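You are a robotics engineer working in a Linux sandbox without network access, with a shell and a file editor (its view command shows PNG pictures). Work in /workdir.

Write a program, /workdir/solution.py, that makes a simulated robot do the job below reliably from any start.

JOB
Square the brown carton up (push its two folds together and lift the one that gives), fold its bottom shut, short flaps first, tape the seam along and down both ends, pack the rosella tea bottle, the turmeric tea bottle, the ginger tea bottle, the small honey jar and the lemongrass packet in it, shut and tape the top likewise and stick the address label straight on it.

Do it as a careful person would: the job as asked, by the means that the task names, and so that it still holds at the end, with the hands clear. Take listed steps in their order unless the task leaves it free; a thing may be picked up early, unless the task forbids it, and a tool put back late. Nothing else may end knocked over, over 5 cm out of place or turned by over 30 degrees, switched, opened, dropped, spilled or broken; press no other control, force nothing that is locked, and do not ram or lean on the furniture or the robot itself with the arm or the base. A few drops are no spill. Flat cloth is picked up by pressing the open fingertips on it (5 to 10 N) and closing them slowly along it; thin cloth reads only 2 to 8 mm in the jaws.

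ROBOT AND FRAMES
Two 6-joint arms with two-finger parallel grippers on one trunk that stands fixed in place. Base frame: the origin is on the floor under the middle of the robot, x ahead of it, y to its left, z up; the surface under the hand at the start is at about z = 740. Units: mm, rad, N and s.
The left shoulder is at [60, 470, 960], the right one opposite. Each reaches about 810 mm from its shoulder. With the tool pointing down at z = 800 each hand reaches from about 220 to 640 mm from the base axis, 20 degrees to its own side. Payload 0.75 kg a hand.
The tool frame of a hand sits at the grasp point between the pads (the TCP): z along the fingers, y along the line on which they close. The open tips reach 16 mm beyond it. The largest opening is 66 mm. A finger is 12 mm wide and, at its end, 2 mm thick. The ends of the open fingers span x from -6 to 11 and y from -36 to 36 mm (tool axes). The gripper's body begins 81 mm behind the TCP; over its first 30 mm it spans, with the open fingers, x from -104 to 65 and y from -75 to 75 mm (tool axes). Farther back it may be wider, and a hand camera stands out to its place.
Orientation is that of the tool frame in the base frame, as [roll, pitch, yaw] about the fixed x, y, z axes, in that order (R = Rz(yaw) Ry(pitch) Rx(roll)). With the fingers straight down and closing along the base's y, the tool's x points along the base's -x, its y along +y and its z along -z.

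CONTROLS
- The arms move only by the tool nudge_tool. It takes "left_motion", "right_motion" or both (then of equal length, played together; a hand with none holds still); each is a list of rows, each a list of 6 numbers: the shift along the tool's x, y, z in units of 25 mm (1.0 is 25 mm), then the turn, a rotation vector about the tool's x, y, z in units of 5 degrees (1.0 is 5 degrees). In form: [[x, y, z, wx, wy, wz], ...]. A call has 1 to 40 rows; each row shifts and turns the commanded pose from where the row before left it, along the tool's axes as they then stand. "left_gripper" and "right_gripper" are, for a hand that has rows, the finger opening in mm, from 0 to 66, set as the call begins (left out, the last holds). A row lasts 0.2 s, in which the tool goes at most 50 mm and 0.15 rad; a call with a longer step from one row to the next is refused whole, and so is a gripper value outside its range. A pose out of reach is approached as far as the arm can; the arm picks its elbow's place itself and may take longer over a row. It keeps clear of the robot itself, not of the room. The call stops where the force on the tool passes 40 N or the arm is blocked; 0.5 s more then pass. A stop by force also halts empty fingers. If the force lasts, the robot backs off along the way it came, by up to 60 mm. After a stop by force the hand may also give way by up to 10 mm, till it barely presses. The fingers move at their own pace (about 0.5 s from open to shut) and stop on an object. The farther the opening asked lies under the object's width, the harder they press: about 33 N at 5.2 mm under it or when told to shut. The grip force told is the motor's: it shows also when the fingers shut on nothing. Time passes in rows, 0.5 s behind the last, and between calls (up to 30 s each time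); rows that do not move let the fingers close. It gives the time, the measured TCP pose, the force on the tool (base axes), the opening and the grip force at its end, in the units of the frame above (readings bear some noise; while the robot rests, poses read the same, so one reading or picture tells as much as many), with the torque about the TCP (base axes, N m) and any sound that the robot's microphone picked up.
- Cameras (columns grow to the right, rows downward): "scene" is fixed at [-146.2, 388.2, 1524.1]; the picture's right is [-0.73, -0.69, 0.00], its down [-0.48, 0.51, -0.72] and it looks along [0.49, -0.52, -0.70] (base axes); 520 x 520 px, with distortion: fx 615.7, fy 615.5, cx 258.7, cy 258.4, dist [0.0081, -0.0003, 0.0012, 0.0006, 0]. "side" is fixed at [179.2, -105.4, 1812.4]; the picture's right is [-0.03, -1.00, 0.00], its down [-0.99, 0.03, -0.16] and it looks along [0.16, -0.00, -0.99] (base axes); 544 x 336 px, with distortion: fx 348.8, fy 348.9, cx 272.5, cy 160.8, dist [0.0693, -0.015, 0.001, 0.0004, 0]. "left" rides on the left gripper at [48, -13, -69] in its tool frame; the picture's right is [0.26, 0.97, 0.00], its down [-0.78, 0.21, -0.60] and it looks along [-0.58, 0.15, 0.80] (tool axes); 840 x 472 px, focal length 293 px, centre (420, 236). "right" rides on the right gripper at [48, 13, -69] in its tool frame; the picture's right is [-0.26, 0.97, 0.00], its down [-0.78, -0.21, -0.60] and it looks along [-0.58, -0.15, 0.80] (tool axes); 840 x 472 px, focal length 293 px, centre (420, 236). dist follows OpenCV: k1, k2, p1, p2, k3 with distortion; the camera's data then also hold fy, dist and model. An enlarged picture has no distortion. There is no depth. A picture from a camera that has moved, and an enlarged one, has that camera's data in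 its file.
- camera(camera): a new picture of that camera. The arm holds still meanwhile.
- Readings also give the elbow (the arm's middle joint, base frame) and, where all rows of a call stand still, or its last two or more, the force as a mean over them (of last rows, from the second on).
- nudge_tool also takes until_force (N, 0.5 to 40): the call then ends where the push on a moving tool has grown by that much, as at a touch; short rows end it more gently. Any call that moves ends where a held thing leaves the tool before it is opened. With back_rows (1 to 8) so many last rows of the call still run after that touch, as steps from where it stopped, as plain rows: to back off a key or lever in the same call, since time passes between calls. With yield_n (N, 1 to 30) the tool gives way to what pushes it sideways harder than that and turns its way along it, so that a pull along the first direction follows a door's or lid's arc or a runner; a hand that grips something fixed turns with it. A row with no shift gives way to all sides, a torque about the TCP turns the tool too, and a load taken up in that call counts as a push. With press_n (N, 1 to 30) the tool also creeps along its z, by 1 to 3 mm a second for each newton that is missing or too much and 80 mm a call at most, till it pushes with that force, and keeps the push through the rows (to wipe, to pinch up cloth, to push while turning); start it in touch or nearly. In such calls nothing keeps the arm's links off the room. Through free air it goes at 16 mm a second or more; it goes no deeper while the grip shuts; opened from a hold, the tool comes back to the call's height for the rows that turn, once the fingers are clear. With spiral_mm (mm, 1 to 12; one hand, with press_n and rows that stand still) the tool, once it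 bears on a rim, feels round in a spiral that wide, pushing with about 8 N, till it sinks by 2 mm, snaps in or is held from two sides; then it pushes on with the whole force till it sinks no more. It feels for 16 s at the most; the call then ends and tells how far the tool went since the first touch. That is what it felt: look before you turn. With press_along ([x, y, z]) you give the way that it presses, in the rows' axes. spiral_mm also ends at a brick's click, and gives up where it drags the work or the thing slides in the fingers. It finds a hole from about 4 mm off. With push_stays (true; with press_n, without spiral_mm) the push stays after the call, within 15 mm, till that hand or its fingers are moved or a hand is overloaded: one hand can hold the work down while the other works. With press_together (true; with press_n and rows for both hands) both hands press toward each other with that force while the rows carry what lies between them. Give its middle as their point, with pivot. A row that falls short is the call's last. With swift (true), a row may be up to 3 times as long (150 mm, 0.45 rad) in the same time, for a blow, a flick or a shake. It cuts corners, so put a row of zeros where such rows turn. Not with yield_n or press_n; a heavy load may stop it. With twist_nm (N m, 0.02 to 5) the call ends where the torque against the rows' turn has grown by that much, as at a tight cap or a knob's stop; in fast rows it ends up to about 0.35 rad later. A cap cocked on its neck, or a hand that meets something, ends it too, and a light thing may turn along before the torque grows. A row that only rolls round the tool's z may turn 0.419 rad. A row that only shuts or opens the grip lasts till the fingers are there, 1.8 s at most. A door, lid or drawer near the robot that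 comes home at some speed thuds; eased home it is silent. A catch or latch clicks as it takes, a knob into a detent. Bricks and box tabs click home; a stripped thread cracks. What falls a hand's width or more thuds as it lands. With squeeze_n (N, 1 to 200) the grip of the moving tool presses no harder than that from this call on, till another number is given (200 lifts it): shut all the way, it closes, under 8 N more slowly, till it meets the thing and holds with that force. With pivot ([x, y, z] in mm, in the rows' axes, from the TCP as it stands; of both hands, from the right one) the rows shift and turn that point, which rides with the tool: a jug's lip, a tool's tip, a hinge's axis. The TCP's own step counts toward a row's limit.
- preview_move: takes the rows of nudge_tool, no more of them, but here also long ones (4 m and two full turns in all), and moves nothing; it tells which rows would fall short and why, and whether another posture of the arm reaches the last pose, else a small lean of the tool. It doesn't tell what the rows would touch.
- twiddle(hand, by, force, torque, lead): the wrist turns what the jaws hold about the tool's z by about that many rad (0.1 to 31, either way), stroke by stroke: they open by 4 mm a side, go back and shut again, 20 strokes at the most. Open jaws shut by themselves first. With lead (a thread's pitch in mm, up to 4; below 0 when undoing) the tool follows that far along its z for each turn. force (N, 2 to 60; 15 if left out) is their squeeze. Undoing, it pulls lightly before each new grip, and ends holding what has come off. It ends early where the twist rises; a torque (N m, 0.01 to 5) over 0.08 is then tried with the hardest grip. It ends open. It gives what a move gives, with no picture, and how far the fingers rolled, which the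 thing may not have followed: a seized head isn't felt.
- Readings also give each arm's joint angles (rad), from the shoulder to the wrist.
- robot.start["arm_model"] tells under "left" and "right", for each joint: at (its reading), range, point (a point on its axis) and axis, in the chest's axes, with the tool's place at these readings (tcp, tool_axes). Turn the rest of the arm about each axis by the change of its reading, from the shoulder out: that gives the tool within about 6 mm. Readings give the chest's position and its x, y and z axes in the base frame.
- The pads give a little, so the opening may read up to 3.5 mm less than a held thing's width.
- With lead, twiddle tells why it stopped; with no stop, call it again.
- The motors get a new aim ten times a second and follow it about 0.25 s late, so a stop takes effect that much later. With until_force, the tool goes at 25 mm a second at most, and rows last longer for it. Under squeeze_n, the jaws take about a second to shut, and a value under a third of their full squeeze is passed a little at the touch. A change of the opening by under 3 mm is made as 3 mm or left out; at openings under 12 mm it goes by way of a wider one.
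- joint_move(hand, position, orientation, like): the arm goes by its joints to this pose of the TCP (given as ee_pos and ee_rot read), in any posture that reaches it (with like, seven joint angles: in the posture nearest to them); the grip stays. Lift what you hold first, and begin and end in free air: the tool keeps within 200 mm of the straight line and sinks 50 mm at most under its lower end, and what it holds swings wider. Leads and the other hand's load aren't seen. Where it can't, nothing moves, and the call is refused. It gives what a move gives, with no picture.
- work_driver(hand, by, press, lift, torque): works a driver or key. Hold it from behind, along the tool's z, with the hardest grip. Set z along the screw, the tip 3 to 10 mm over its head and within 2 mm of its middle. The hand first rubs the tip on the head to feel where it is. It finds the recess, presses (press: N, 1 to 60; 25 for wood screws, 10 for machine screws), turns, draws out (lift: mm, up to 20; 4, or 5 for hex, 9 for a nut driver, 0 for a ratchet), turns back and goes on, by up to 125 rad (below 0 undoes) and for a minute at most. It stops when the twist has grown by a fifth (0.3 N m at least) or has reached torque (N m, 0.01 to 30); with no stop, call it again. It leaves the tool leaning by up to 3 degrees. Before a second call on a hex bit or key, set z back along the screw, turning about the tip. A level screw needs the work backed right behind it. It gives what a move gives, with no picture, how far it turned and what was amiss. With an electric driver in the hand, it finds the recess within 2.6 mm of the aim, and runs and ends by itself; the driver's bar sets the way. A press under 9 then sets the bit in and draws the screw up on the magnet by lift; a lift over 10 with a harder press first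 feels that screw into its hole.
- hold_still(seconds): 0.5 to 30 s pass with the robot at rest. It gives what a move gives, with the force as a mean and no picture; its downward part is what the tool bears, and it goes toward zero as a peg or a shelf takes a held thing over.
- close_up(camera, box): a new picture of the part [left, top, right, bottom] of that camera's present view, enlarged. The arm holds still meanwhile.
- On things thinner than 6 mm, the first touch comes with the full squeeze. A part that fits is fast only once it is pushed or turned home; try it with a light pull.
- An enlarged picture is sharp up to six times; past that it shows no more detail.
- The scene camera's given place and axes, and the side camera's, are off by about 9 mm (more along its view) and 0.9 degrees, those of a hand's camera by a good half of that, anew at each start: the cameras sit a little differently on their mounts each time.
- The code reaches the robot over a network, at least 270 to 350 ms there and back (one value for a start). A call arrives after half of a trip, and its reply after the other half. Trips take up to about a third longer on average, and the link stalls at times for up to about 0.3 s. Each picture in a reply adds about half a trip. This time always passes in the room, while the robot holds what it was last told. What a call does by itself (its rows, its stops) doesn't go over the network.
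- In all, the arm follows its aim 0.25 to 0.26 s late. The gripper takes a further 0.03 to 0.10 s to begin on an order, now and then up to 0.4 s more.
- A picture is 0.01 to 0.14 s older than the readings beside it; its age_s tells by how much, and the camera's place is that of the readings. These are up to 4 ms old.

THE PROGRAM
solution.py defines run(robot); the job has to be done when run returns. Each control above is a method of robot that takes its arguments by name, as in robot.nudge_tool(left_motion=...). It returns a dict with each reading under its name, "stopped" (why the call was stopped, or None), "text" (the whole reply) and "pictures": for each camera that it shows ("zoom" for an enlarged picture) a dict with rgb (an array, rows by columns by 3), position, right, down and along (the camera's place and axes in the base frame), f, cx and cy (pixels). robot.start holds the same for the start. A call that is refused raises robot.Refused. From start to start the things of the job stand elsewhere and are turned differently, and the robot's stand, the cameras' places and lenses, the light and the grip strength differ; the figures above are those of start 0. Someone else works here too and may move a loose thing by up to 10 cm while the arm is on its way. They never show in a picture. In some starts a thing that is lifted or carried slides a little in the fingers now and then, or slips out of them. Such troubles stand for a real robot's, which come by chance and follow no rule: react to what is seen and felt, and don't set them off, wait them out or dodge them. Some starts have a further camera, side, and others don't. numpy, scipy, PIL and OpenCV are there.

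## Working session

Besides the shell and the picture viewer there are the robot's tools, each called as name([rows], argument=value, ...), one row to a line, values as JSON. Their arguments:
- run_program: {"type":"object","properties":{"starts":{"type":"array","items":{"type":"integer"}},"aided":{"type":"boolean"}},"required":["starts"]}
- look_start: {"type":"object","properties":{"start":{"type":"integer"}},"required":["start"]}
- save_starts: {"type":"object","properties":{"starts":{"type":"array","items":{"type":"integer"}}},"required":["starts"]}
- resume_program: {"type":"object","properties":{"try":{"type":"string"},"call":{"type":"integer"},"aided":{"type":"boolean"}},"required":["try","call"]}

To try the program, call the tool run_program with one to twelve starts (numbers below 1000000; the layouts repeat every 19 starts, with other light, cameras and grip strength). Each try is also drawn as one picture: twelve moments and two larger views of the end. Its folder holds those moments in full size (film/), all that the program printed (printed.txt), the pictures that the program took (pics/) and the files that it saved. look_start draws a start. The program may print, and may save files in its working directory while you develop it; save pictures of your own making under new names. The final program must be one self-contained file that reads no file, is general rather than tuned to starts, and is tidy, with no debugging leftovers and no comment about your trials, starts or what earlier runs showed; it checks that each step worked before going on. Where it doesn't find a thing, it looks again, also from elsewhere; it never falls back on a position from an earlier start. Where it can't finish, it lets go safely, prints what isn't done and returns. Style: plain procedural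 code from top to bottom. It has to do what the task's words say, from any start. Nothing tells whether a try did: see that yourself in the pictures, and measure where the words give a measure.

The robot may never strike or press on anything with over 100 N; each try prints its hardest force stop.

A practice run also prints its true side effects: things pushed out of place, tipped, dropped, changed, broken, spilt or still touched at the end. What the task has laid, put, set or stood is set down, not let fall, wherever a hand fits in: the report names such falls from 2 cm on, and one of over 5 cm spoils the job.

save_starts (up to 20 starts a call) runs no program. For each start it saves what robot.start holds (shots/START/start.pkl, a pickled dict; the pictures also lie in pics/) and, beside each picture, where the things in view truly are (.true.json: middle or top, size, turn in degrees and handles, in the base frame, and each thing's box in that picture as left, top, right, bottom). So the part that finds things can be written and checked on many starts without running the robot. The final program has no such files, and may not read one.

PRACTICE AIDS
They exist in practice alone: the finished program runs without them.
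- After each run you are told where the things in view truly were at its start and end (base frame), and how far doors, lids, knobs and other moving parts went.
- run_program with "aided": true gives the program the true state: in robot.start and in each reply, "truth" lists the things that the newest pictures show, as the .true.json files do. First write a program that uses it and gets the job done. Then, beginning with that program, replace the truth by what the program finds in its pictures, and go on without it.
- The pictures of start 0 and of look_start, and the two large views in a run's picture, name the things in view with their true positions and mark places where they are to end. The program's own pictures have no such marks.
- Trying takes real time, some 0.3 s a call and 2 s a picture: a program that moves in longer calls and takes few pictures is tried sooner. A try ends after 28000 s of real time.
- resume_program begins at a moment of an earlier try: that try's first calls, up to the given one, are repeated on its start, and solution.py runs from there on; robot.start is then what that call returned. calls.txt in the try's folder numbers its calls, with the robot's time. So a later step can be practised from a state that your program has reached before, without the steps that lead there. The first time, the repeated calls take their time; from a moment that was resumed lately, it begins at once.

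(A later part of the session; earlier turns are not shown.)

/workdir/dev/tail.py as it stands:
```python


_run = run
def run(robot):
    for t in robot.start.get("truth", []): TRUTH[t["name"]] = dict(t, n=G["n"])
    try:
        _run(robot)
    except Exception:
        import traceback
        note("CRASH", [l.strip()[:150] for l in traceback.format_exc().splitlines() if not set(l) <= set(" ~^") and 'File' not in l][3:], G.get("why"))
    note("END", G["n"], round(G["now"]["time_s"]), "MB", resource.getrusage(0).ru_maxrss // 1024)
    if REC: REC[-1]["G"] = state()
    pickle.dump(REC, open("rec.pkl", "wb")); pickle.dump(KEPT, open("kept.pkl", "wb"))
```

```bash
cd /workdir/dev; ls; wc -l lib.py cam.py cal.py see.py room.py find.py s[0-9].py dbg.py tail.py; for s in 9 13 18; do echo "=== $s"; ./lg 082 $s -g "TROUB|FAIL|CRASH|END|##"; done
```

```text
bak80
bak81
build.sh
cal.py
cal0.py
cal10.pkl
cal14.pkl
cal19.pkl
cal5.pkl
cals.py
cam.py
chk.py
common.py
dbg.py
drift.py
dry.py
dry2.py
dryx.py
e0.py
e1.py
e10.py
e11.py
e12.py
e13.py
e14.py
e15.py
e16.py
e17.py
e18.py
e19.py
e2.py
e20.py
e21.py
e22.py
e23.py
e24.py
e25.py
e26.py
e27.py
e28.py
e29.py
e3.py
e30.py
e31.py
e32.py
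e33.py
e34.py
e35.py
e36.py
e37.py
e38.py
e39.py
e4.py
e40.py
e41.py
e42.py
e43.py
e44.py
e5.py
e6.py
e7.py
e8.py
e9.py
ed.py
find.py
fit.py
fit2.py
fit3.py
fit4.py
fit5.py
fit6.py
fl.py
gun.py
ids.py
kp.py
lay.py
lb.py
lf.py
lg
lib.py
lib_old.py
lj
log
mkcal.py
mkid.py
mkres.py
mont.py
off.py
ov.py
pk.py
plat.py
rc.py
rec.py
res.py
room.py
rv.py
s1.py
s2.py
s3.py
s4.py
s5.py
s6.py
see.py
slides.py
smoke.py
sq.py
st.py
t1.py
t10.py
t11.py
t12.py
t13.py
t14.py
t15.py
t16.py
t17.py
t2.py
t3.py
t4.py
t5.py
t6.py
t7.py
t8.py
t9.py
tail.py
tf.py
tg.py
tl.py
tn.py
tour.pkl
tour.py
up.py
vis0.py
   322 lib.py
    59 cam.py
    66 cal.py
   179 see.py
   146 room.py
   242 find.py
   328 s1.py
   310 s2.py
   183 s3.py
   264 s4.py
   181 s5.py
   163 s6.py
   107 dbg.py
    13 tail.py
  2563 total
=== 9
## 082_start9
TROUBLE the jar is not where it was
TROUBLE a move was stopped (stopped in row 17 (right hand): the force on the tool passed its limit at 78 N)
TROUBLE a flap does not give
FAILED the carton is not seen in the shape that it should have None
CRASH ['raise Trouble("a flap does not give")', '<run_path>.Trouble: a flap does not give', 'During handling of the above exception, another exception occurred:', 'Traceback (most recent call last):', '_run(robot)', 'step()', 'loo
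END 460 943 MB 471
=== 13
## 082_start13
FAILED the goods cannot all be packed None
CRASH ['raise Trouble("the goods cannot all be packed")', '<run_path>.Trouble: the goods cannot all be packed'] None
END 1306 2242 MB 485
=== 18
## 082_start18
TROUBLE the jar is not where it was
TROUBLE a move was stopped (stopped in row 7 (left hand): the held thing left the tool; the commanded pose is now the measured one)
FAILED the carton does not turn over None
CRASH ['raise Trouble("the carton does not turn over")', '<run_path>.Trouble: the carton does not turn over'] None
END 630 1234 MB 469
```

```bash
cd /workdir/dev; for s in 3 4 5 6 7 10 15 17 21; do echo "=== $s"; ./lg 082 $s -g "TROUB|FAIL|CRASH|END"; done
```

```text
=== 3
## 082_start3
END 1054 2014 MB 467
=== 4
## 082_start4
END 1100 2104 MB 491
=== 5
## 082_start5
END 1168 2243 MB 459
=== 6
## 082_start6
TROUBLE a flap does not give
TROUBLE a flap does not give
TROUBLE a flap does not give
END 1262 2334 MB 477
=== 7
## 082_start7
TROUBLE the jar is not where it was
TROUBLE a move was stopped (stopped in row 4 (left hand): the held thing left the tool; the commanded pose is now the measured one)
TROUBLE the tape gun does not follow the carton
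END 1333 2627 MB 478
=== 10
## 082_start10
TROUBLE a move was stopped (stopped in row 10 (left hand): the held thing left the tool; the commanded pose is now the measured one)
END 1289 2528 MB 427
=== 15
## 082_start15
TROUBLE the tape gun does not follow the carton
END 1211 2381 MB 478
=== 17
## 082_start17
TROUBLE the packet is not where it was
END 1173 2177 MB 473
=== 21
## 082_start21
END 1177 2202 MB 471
```

```bash
cd /workdir/dev
./lg 082 9 | cut -c1-260
```

```text
## 082_start9
== 0 finding the things 0 0
calibrated 16244 -1.5 {'left': array([0.1, -0.2, 0.1, -1.5, -0.5, 0.1]), 'right': array([1.4, -0. , -0.3, -2.7, -1.8, 0.1])}
gun 0.69 0.59 (431,-568,18)
label 0.86 0.69 (487,38,6)
flat [0.86, 0.86, 0.16] (359,-207,-6)
 GOODS OFF rosella [502. -72. 795.] tilt 0 off 6 turmeric [300. 29. 795.] tilt 0 off 4 ginger [291. 120. 795.] tilt 0 off 4 small [371. -45. 772.] tilt 0 off 6 lemongrass [453. 163. 770.] tilt 0 off 5
frame 0.3 [4.3 2.7] resid 0.47 {'near': 225, 'left': 405, 'far': 660} gun (array([-1. , 0.1]), -0.6)
 flat off [0.5 -2.3] 0.6
== 1 squaring the carton up 82 192
plan 18.5 19.4 (337,-200,-0) (337,-260,-0) 0
standing room 22.4
transfer left bottle 1 0 (304,31,-0) -> 0 (335,210,-0) lift 135 lean 0
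last look bottle 0.86 [0.6 1.3] 0.0
took bottle 1 #90 t=216 |l [306 33 845] e=[2 1 -2] F=[1 -2 6] g=28.3
held bottle 1 [-1. -0.3 -0.5] 0.66
 held off: before [1.4 -0.7 0.2] after [1.4 -0.7 0.2] tilt 1 0.2 0.2
set 0 #104 t=239 |l [340 210 845] e=[3 -1 2] F=[2 -3 11] g=28.3
 GOODS OFF turmeric [338. 209. 795.] tilt 0 off 3
transfer left jar 0 (376,-42,-0) -> 0 (365,75,45) lift 30 lean 12
 looks 0.55 0.7
last look jar 0.52 [48.2 -4.6] 0.0
TROUBLE the jar is not where it was
transfer left jar 0 (425,-50,-0) -> 0 (575,195,45) lift 90 lean 36
last look jar 0.8 [-0.8 1.2] 0.0
took jar #132 t=285 |l [424 -48 795] e=[-2 2 -3] F=[-3 6 6] g=48.1
held jar [-7.8 3.4 -0.7] 0.7
 held off: before [1. 1.5 -0.3] after [1. 1.5 -0.3] tilt 1 0.6 0.6
set 1 #145 t=306 |l [575 196 795] e=[-2 2 2] F=[-11 7 8] g=48.1
transfer left bottle 3 0 (507,-69,-0) -> 0 (425,270,-0) lift 135 lean 48
 looks 0.54 0.41
last look bottle 0.67 [-0.2 3.] 0.0
took bottle 3 #158 t=332 |l [506 -65 844] e=[0 1 -3] F=[-1 1 4] g=29.2
held bottle 3 [-0.4 1.2 -0.7] 0.72
 held off: before [0.7 -1. -0.7] after [0.7 -1. -0.7] tilt 1 0.3 0.3
set -0 #174 t=359 |l [428 271 844] e=[0 0 1] F=[1 0 4] g=29.2
 GOODS OFF rosella [429. 268. 795.] tilt 0 off 4
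drag (359,-207,-6) (371,-203,-5) 11 -72.0
dragged #190 t=385 |r [365 -275 769] e=[-3 1 0] F=[-12 -5 19] g=65.9
drag (371,-203,-5) (337,-200,-0) -34 73.0
dragged #197 t=398 |r [340 -128 767] e=[0 -1 0] F=[9 4 8] g=65.9
flat [0.81, 0.35, 0.81] (338,-199,-1)
 flat off [-0.1 -1.6] 0.2
standing room 22.4
touch -1 2.2 #218 t=427 |l [337 -75 757] e=[-2 0 3] F=[-6 11 8] g=0.0
touch 1 4.9 #225 t=436 |r [333 -481 757] e=[-2 0 4] F=[-10 -2 26] g=0.0
lifted #230 t=445 |l [340 -71 756] e=[1 4 2] F=[-2 22 1] g=0.0 |r [333 -453 795] e=[-2 3 -1] F=[-1 -16 -4] g=0.0
 C=[337 -187 742] -90.7/0 lw=15 rw=15
30 #231 t=446 |l [338 -76 757] e=[-1 2 -14] F=[19 -16 -10] g=0.0 |r [332 -451 818] e=[-1 1 0] F=[-1 -14 -2] g=0.0
 C=[336 -193 742] -90.7/0 lw=24 rw=24
45 #232 t=448 |l [337 -84 758] e=[-2 4 -19] F=[18 -17 -14] g=0.0 |r [332 -443 848] e=[-1 2 0] F=[-1 -10 -1] g=0.0
 C=[335 -204 743] -90.7/1 lw=38 rw=38
60 #233 t=450 |l [339 -97 760] e=[0 4 -13] F=[5 1 -9] g=0.0 |r [335 -430 876] e=[1 1 2] F=[-2 -7 1] g=0.0
 C=[336 -219 745] -91.7/2 lw=54 rw=54
75 #234 t=452 |l [348 -110 773] e=[10 4 2] F=[2 8 2] g=0.0 |r [335 -410 896] e=[0 1 3] F=[-1 -6 2] g=0.0
 C=[340 -232 753] -93.7/6 lw=73 rw=73
84 #235 t=454 |l [350 -121 766] e=[12 4 4] F=[-2 13 4] g=0.0 |r [335 -394 905] e=[1 1 4] F=[0 -3 4] g=0.0
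 C=[343 -244 751] -94.7/5 lw=83 rw=83
88 #236 t=455 |r [337 -374 908] e=[2 0 5] F=[-2 -4 15] g=0.0
 C=[342 -245 751] -93.7/5 lw=91 rw=91
100 #239 t=462 |r [338 -341 908] e=[3 2 7] F=[-1 -1 19] g=0.0
 C=[339 -241 742] -92.7/0 lw=98 rw=98
115 #240 t=463 |r [334 -301 887] e=[0 4 -2] F=[1 0 3] g=0.0
 C=[335 -250 742] -93.7/0 lw=120 rw=120
128 #241 t=465 |r [329 -278 865] e=[-5 -2 -6] F=[-5 -3 3] g=0.0
 C=[333 -218 742] -93.7/0 lw=120 rw=120
136 #242 t=467 |r [331 -265 851] e=[-4 -4 -6] F=[-4 -4 4] g=0.0
 C=[334 -191 742] -93.7/0 lw=118 rw=118
116 #243 t=469 |r [333 -304 886] e=[-2 -1 -2] F=[5 2 -4] g=0.0
 C=[338 -153 742] -92.7/0 lw=79 rw=79
102 #244 t=471 |r [334 -337 901] e=[0 1 1] F=[6 2 -3] g=0.0
 C=[338 -153 742] -92.7/0 lw=68 rw=68
92 #245 t=473 |r [335 -363 904] e=[1 1 1] F=[6 1 -3] g=0.0
 C=[338 -153 742] -92.7/0 lw=68 rw=68
carton 0.37 #259 (265,-214,-3) shear 2 flaps [0 0 0 0] | off [-8.5 -66.4 -0.4] yaw -0.5 th 68 [0.1, 0.0, 0.0, -0.0]
== 2 standing it up 259 495
standing room 21.5
pinch #267 t=527 |l [201 -165 893] e=[-1 0 -2] F=[0 7 2] g=8.4
 C=[339 -151 742] -93.7/1 bb=-5 lw=67 rw=67
tipped #269 t=534 |l [294 -170 994] e=[1 0 -2] F=[0 -2 -6] g=2.5
 C=[357 -152 806] -93.7/27 lw=66 rw=66
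carried #270 t=542 |l [348 -68 1033] e=[6 4 3] F=[-3 13 -4] g=2.7
 C=[279 -185 882] -22.7/85 bb=-3 lw=68 rw=68
carton 0.40 #286 (356,-150,66) shear -1 flaps [0 0 0 0] | off [42.7 -33. 0.5] yaw 0.2 th 68 [1.4, 0.0, 0.0, -0.0]
== 3 folding the bottom 286 566
fold 0 behind [-0. -1.] #295 t=592 |l [208 -123 1029] e=[-1 -2 21] F=[1 -7 17] g=0.0 |r [474 -229 1011] e=[-1 0 2] F=[12 4 2] g=0.0
 C=[280 -186 882] -23.7/90 lb=6 lw=68 rw=68
fold 0 behind [6. 0.] #296 t=594 |l [219 -133 1027] e=[-9 -4 19] F=[-3 8 9] g=0.0 |r [456 -221 1010] e=[0 0 1] F=[10 5 2] g=0.0
 C=[281 -187 881] -23.7/90 fb=-4 lb=16 lw=68 rw=68
fold 20 behind [9. -3.] #297 t=596 |l [242 -142 1020] e=[-7 -4 14] F=[-5 8 7] g=0.0 |r [433 -210 1008] e=[-3 3 0] F=[10 6 2] g=0.0
 C=[292 -188 881] -23.7/90 fb=-7 lb=29 lw=72 rw=72
fold 45 behind [-3. -4.] #298 t=597 |l [273 -144 995] e=[6 2 0] F=[-4 9 4] g=0.0 |r [417 -203 993] e=[-2 2 -3] F=[-5 -4 0] g=0.0
 C=[295 -184 881] -24.7/90 fb=-4 lb=53 lw=84 rb=10 rw=84
fold 60 behind [-3. -2.] #299 t=599 |l [284 -146 984] e=[8 3 -1] F=[-4 10 2] g=0.0 |r [412 -203 983] e=[0 -2 -2] F=[-6 -5 -1] g=0.0
 C=[288 -182 882] -25.7/90 fb=-4 lb=54 lw=84 rb=8 rw=84
fold 75 behind [-3. -3.] #300 t=600 |l [289 -149 970] e=[7 2 -2] F=[-2 3 4] g=0.0 |r [407 -201 970] e=[0 -3 -3] F=[-7 -5 0] g=0.0
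 C=[281 -178 881] -25.7/90 fb=-4 lb=58 lw=85 rb=6 rw=85
fold 90 behind [-1. -5.] #301 t=602 |l [289 -151 957] e=[5 1 -1] F=[-1 0 6] g=0.0 |r [406 -199 955] e=[1 -2 -5] F=[-7 -4 0] g=0.0
 C=[277 -178 882] -26.7/90 fb=-3 lb=69 lw=86 rb=2 rw=86
fold 125 behind [-1. 3.] #302 t=604 |l [290 -142 923] e=[12 6 -7] F=[6 -5 4] g=0.0 |r [419 -207 941] e=[8 -3 10] F=[-6 -4 14] g=0.0
 C=[280 -171 881] -25.7/90 ft=-2 lb=94 lw=90 rw=90
fold 60 behind [-0. 1.] #303 t=607 |l [276 -148 984] e=[0 1 0] F=[5 -17 2] g=0.0 |r [412 -203 986] e=[0 -2 0] F=[8 4 0] g=0.0
 C=[281 -171 881] -24.7/90 lb=48 lw=85 rw=85
carton 0.29 #316 (365,-131,64) shear 2 flaps [-2 0 72 72] | off [52.2 -29.9 0.5] yaw -1.7 th 85 [-0.2, -1.4, 48.2, 1.3]
carton 0.46 #316 (320,-108,66) shear -0 flaps [-2 0 47 72] | off [6.6 -6.4 0.5] yaw 0.2 th 85 [-0.2, -1.4, 48.2, 1.3]
peak 1 171
crease 55 #320 t=642 |r [251 -30 960] e=[5 15 39] F=[1 3 38] g=54.8
 C=[328 -173 880] -27.7/90 bt=15 ft=-12 lb=49 lw=85
crease 55 #321 t=647 |r [244 -45 983] e=[-1 0 1] F=[1 1 -3] g=54.8
 C=[320 -189 881] -26.7/90 bt=2 lb=48 lw=85
peak -1 161.67
crease 55 #325 t=657 |r [430 -121 949] e=[13 1 28] F=[2 0 31] g=54.8
 C=[342 -194 895] -26.7/89 bt=8 lb=49 lw=85 rb=26 rw=85
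crease 55 #326 t=662 |r [417 -123 981] e=[1 -1 -1] F=[1 2 -4] g=54.8
 C=[328 -194 881] -26.7/90 bt=2 lb=47 lw=85 rb=8 rw=85
carton 0.30 #335 (330,-113,64) shear 4 flaps [-2 0 47 72] | off [-27.2 10.3 0.5] yaw 0.7 th 85 [-0.2, -1.5, 47.2, 7.9]
carton 0.55 #335 (368,-131,63) shear -5 flaps [-2 1 47 72] | off [-1.7 -1.9 0.5] yaw -0.1 th 85 [-0.2, -1.5, 47.2, 7.9]
peak 1 171
crease 55 #339 t=690 |r [302 -53 960] e=[4 14 39] F=[-3 -3 35] g=54.6
 C=[374 -200 880] -28.7/91 bt=15 ft=-11 lb=48 lw=85
crease 55 #340 t=695 |r [296 -67 983] e=[-3 0 1] F=[1 1 -5] g=54.8
 C=[367 -215 881] -28.7/90 bt=3 lb=48 lw=85 rb=8
peak -1 161.67
crease 55 #344 t=706 |r [473 -142 949] e=[7 9 28] F=[3 4 32] g=54.8
 C=[387 -219 892] -28.7/90 bt=9 fb=-2 lb=48 lw=85 rb=29 rw=85
crease 55 #345 t=711 |r [465 -151 981] e=[-1 0 -1] F=[1 2 -5] g=54.8
 C=[375 -219 881] -28.7/90 bt=3 fb=-2 lb=48 lw=85 rb=10 rw=85
carton 0.31 #354 (378,-141,61) shear -3 flaps [-5 2 47 72] | off [-38.1 13.6 0.5] yaw -0.3 th 85 [-0.2, -2.4, 48.5, 10.3]
carton 0.54 #354 (419,-158,61) shear -5 flaps [-2 -1 47 72] | off [-0.8 -2.1 0.5] yaw -0.6 th 85 [-0.2, -2.4, 48.5, 10.3]
peak 1 171
crease 55 #358 t=737 |r [358 -76 959] e=[6 14 38] F=[-1 2 35] g=54.6
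 C=[422 -228 880] -31.7/91 bt=16 fb=-2 lb=49 lw=85 rb=10
crease 55 #359 t=742 |r [351 -91 984] e=[-2 0 2] F=[2 2 -4] g=54.8
 C=[414 -242 881] -31.7/90 bt=4 fb=-2 lb=49 lw=85 rb=10
peak -1 161.67
crease 55 #363 t=753 |r [523 -175 949] e=[7 7 28] F=[5 4 32] g=54.8
 C=[434 -248 892] -30.7/90 bt=10 fb=-3 lb=50 lw=84 rb=29 rw=84
crease 55 #364 t=758 |r [516 -182 984] e=[0 0 2] F=[2 1 -4] g=54.8
 C=[422 -245 881] -31.7/90 bt=4 fb=-3 lb=50 lw=84 rb=11 rw=84
carton 0.29 #373 (422,-156,57) shear -6 flaps [-1 -3 47 72] | off [-48.5 29.1 0.5] yaw -0.9 th 84 [-0.3, -3.1, 49.8, 10.9]
carton 0.57 #373 (469,-186,58) shear -7 flaps [-1 -3 49 61] | off [-0.4 -1.4 0.5] yaw 0.0 th 84 [-0.3, -3.1, 49.8, 10.9]
peak 1 171
crease 55 #377 t=784 |r [407 -116 919] e=[1 0 -2] F=[2 0 5] g=55.2
 C=[424 -250 881] -32.7/90 bt=3 lb=135 lw=86
crease 48 #378 t=786 |r [407 -115 918] e=[-2 3 -3] F=[-5 -4 2] g=47.0
 C=[422 -247 881] -32.7/90 bt=3 lb=136 lw=86
crease 41 #379 t=788 |r [405 -116 917] e=[-1 0 -3] F=[7 6 -1] g=41.2
 C=[426 -249 881] -32.7/90 bt=3 lb=142 lw=86
loose
crease 34 #381 t=791 |r [402 -116 917] e=[-1 -2 -3] F=[7 7 2] g=32.8
 C=[425 -250 881] -31.7/90 bt=3 lb=147 lw=85
crease 27 #382 t=793 |r [400 -115 917] e=[0 -3 -4] F=[6 4 0] g=27.1
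 C=[425 -250 881] -31.7/90 bt=2 lb=156 lw=84
crease 20 #383 t=794 |r [398 -114 917] e=[1 -4 -4] F=[6 4 1] g=20.4
 C=[424 -247 881] -30.7/90 bt=2 lb=160 lw=83
loose
crease 12 #385 t=798 |r [395 -108 920] e=[1 0 -1] F=[2 2 -2] g=11.3
 C=[434 -234 882] -22.7/90 bt=3 lb=170 lw=77
crease 20 #386 t=799 |r [396 -111 914] e=[-1 -1 -7] F=[-4 -3 2] g=19.3
 C=[433 -233 881] -22.7/90 bt=3 lb=168 lw=77
crease 27 #387 t=800 |r [399 -113 913] e=[-1 -1 -8] F=[-6 -5 -1] g=26.5
 C=[434 -234 881] -22.7/90 bt=3 lb=168 lw=77
crease 34 #388 t=802 |r [403 -116 913] e=[0 -2 -8] F=[-6 -5 -1] g=33.4
 C=[434 -234 881] -22.7/90 bt=3 lb=168 lw=77
crease 41 #389 t=803 |r [405 -118 913] e=[-1 -2 -8] F=[-7 -6 -1] g=40.5
 C=[434 -234 881] -22.7/90 bt=3 lb=168 lw=77
crease 48 #390 t=805 |r [409 -119 913] e=[0 -1 -8] F=[-6 -5 0] g=47.5
 C=[434 -234 881] -22.7/90 bt=3 lb=168 lw=78
crease 55 #391 t=806 |r [405 -118 914] e=[-1 -2 -7] F=[7 7 -1] g=54.6
 C=[434 -234 881] -22.7/90 bt=3 lb=168 lw=78
crease 55 #392 t=811 |r [405 -116 981] e=[-1 0 -1] F=[2 1 -5] g=54.6
 C=[434 -234 881] -22.7/90 lb=168 lw=78 rb=11 rw=78
peak -1 171
TROUBLE a move was stopped (stopped in row 17 (right hand): the force on the tool passed its limit at 78 N)
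carton 0.29 #411 (496,-195,46) shear -2 flaps [-1 -3 49 61] | off [25.6 45.4 0.5] yaw -25.7 th 84 [-1.3, -0.6, 155.8, 10.8]
carton 0.53 #411 (447,-224,71) shear -6 flaps [0 -1 -3 14] | off [0.5 -0.1 0.5] yaw 0.0 th 84 [-1.3, -0.6, 155.8, 10.8]
centre (447,-224,71)
carton 0.48 #426 (356,-155,68) shear -5 flaps [2 -3 -6 11] | off [2.4 3.2 0.5] yaw 1.0 th 84 [-1.3, -0.6, 155.2, 10.8]
fold 0 behind [1. 0.] #435 t=898 |l [206 -134 1007] e=[-1 0 -1] F=[-1 -1 4] g=0.0 |r [482 -219 1012] e=[0 -1 2] F=[12 5 2] g=0.0
 C=[318 -226 881] -22.7/90 lb=155 lw=84 rb=11 rw=84
fold 0 behind [-0. -0.] #436 t=900 |l [226 -143 1007] e=[0 -1 -1] F=[-2 13 -4] g=0.0 |r [462 -212 1011] e=[-1 -1 2] F=[11 5 2] g=0.0
 C=[318 -226 881] -22.7/90 lb=155 lw=84 rb=11 rw=84
fold 20 behind [-7. -2.] #437 t=901 |l [256 -146 1003] e=[9 4 -3] F=[-4 14 -2] g=0.0 |r [440 -202 1007] e=[-2 1 0] F=[10 4 2] g=0.0
 C=[308 -221 881] -21.7/90 lb=155 lw=84 rb=13 rw=84
fold 45 behind [-14. -6.] #438 t=903 |l [280 -151 985] e=[14 6 -10] F=[-5 14 -2] g=0.0 |r [422 -191 992] e=[-4 4 -4] F=[-8 -5 -1] g=0.0
 C=[288 -211 881] -20.7/90 lb=155 lw=84 rb=14 rw=84
fold 60 behind [-14. -3.] #439 t=905 |l [286 -156 973] e=[11 5 -11] F=[-4 14 -3] g=0.0 |r [418 -191 982] e=[0 1 -3] F=[-3 -4 0] g=0.0
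 C=[284 -209 881] -19.7/90 lb=150 lw=85 rb=15 rw=85
fold 75 behind [-11. -2.] #440 t=906 |l [286 -158 961] e=[6 5 -11] F=[-5 13 -2] g=0.0 |r [416 -193 970] e=[2 -3 -3] F=[-4 -5 0] g=0.0
 C=[285 -207 881] -19.7/90 lb=101 lw=88 rb=16 rw=88
fold 90 behind [-13. -1.] #441 t=908 |l [284 -161 946] e=[1 3 -13] F=[-6 14 -2] g=0.0 |r [417 -194 959] e=[4 -6 -1] F=[-4 -5 2] g=0.0
 C=[285 -205 881] -18.7/90 lb=101 lw=89 rb=14 rw=89
fold 125 behind [-13. 21.] #442 t=910 |l [268 -160 919] e=[-8 0 -10] F=[0 -2 2] g=0.0 |r [416 -200 956] e=[3 8 25] F=[-7 -3 28] g=0.0
 C=[286 -211 883] -18.7/90 ft=4 lb=115 lw=90 rb=14 rw=90
fold 0 behind [0. 1.] #443 t=915 |l [226 -142 1007] e=[0 0 -1] F=[3 -15 1] g=0.0 |r [463 -212 1010] e=[0 -1 0] F=[3 1 -4] g=0.0
 C=[357 -239 905] -11.7/91 lb=101 lw=87 rb=14 rw=87
TROUBLE a flap does not give
carton 0.21 #460 (369,-184,61) shear -3 flaps [2 -3 -6 11] | off [-56.4 15.9 0.5] yaw 70.4 th 87 [-1.2, 0.3, 101.0, 13.7]
carton 0.22 #460 (349,-204,59) shear -1 flaps [2 -3 -6 11] | off [-76.1 -4.7 0.5] yaw 68.4 th 87 [-1.2, 0.3, 101.0, 13.7]
carton 0.23 #460 (402,-174,125) shear -7 flaps [2 -3 -6 11] | off [53. 22.3 0.5] yaw -45.5 th 87 [-1.2, 0.3, 101.0, 13.7]
FAILED the carton is not seen in the shape that it should have None
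CRASH ['raise Trouble("a flap does not give")', '<run_path>.Trouble: a flap does not give', 'During handling of the above exception, another exception occurred:', 'Traceback (most recent call last):', '_run(robot)', 'step()', 'loo
END 460 943 MB 471
```

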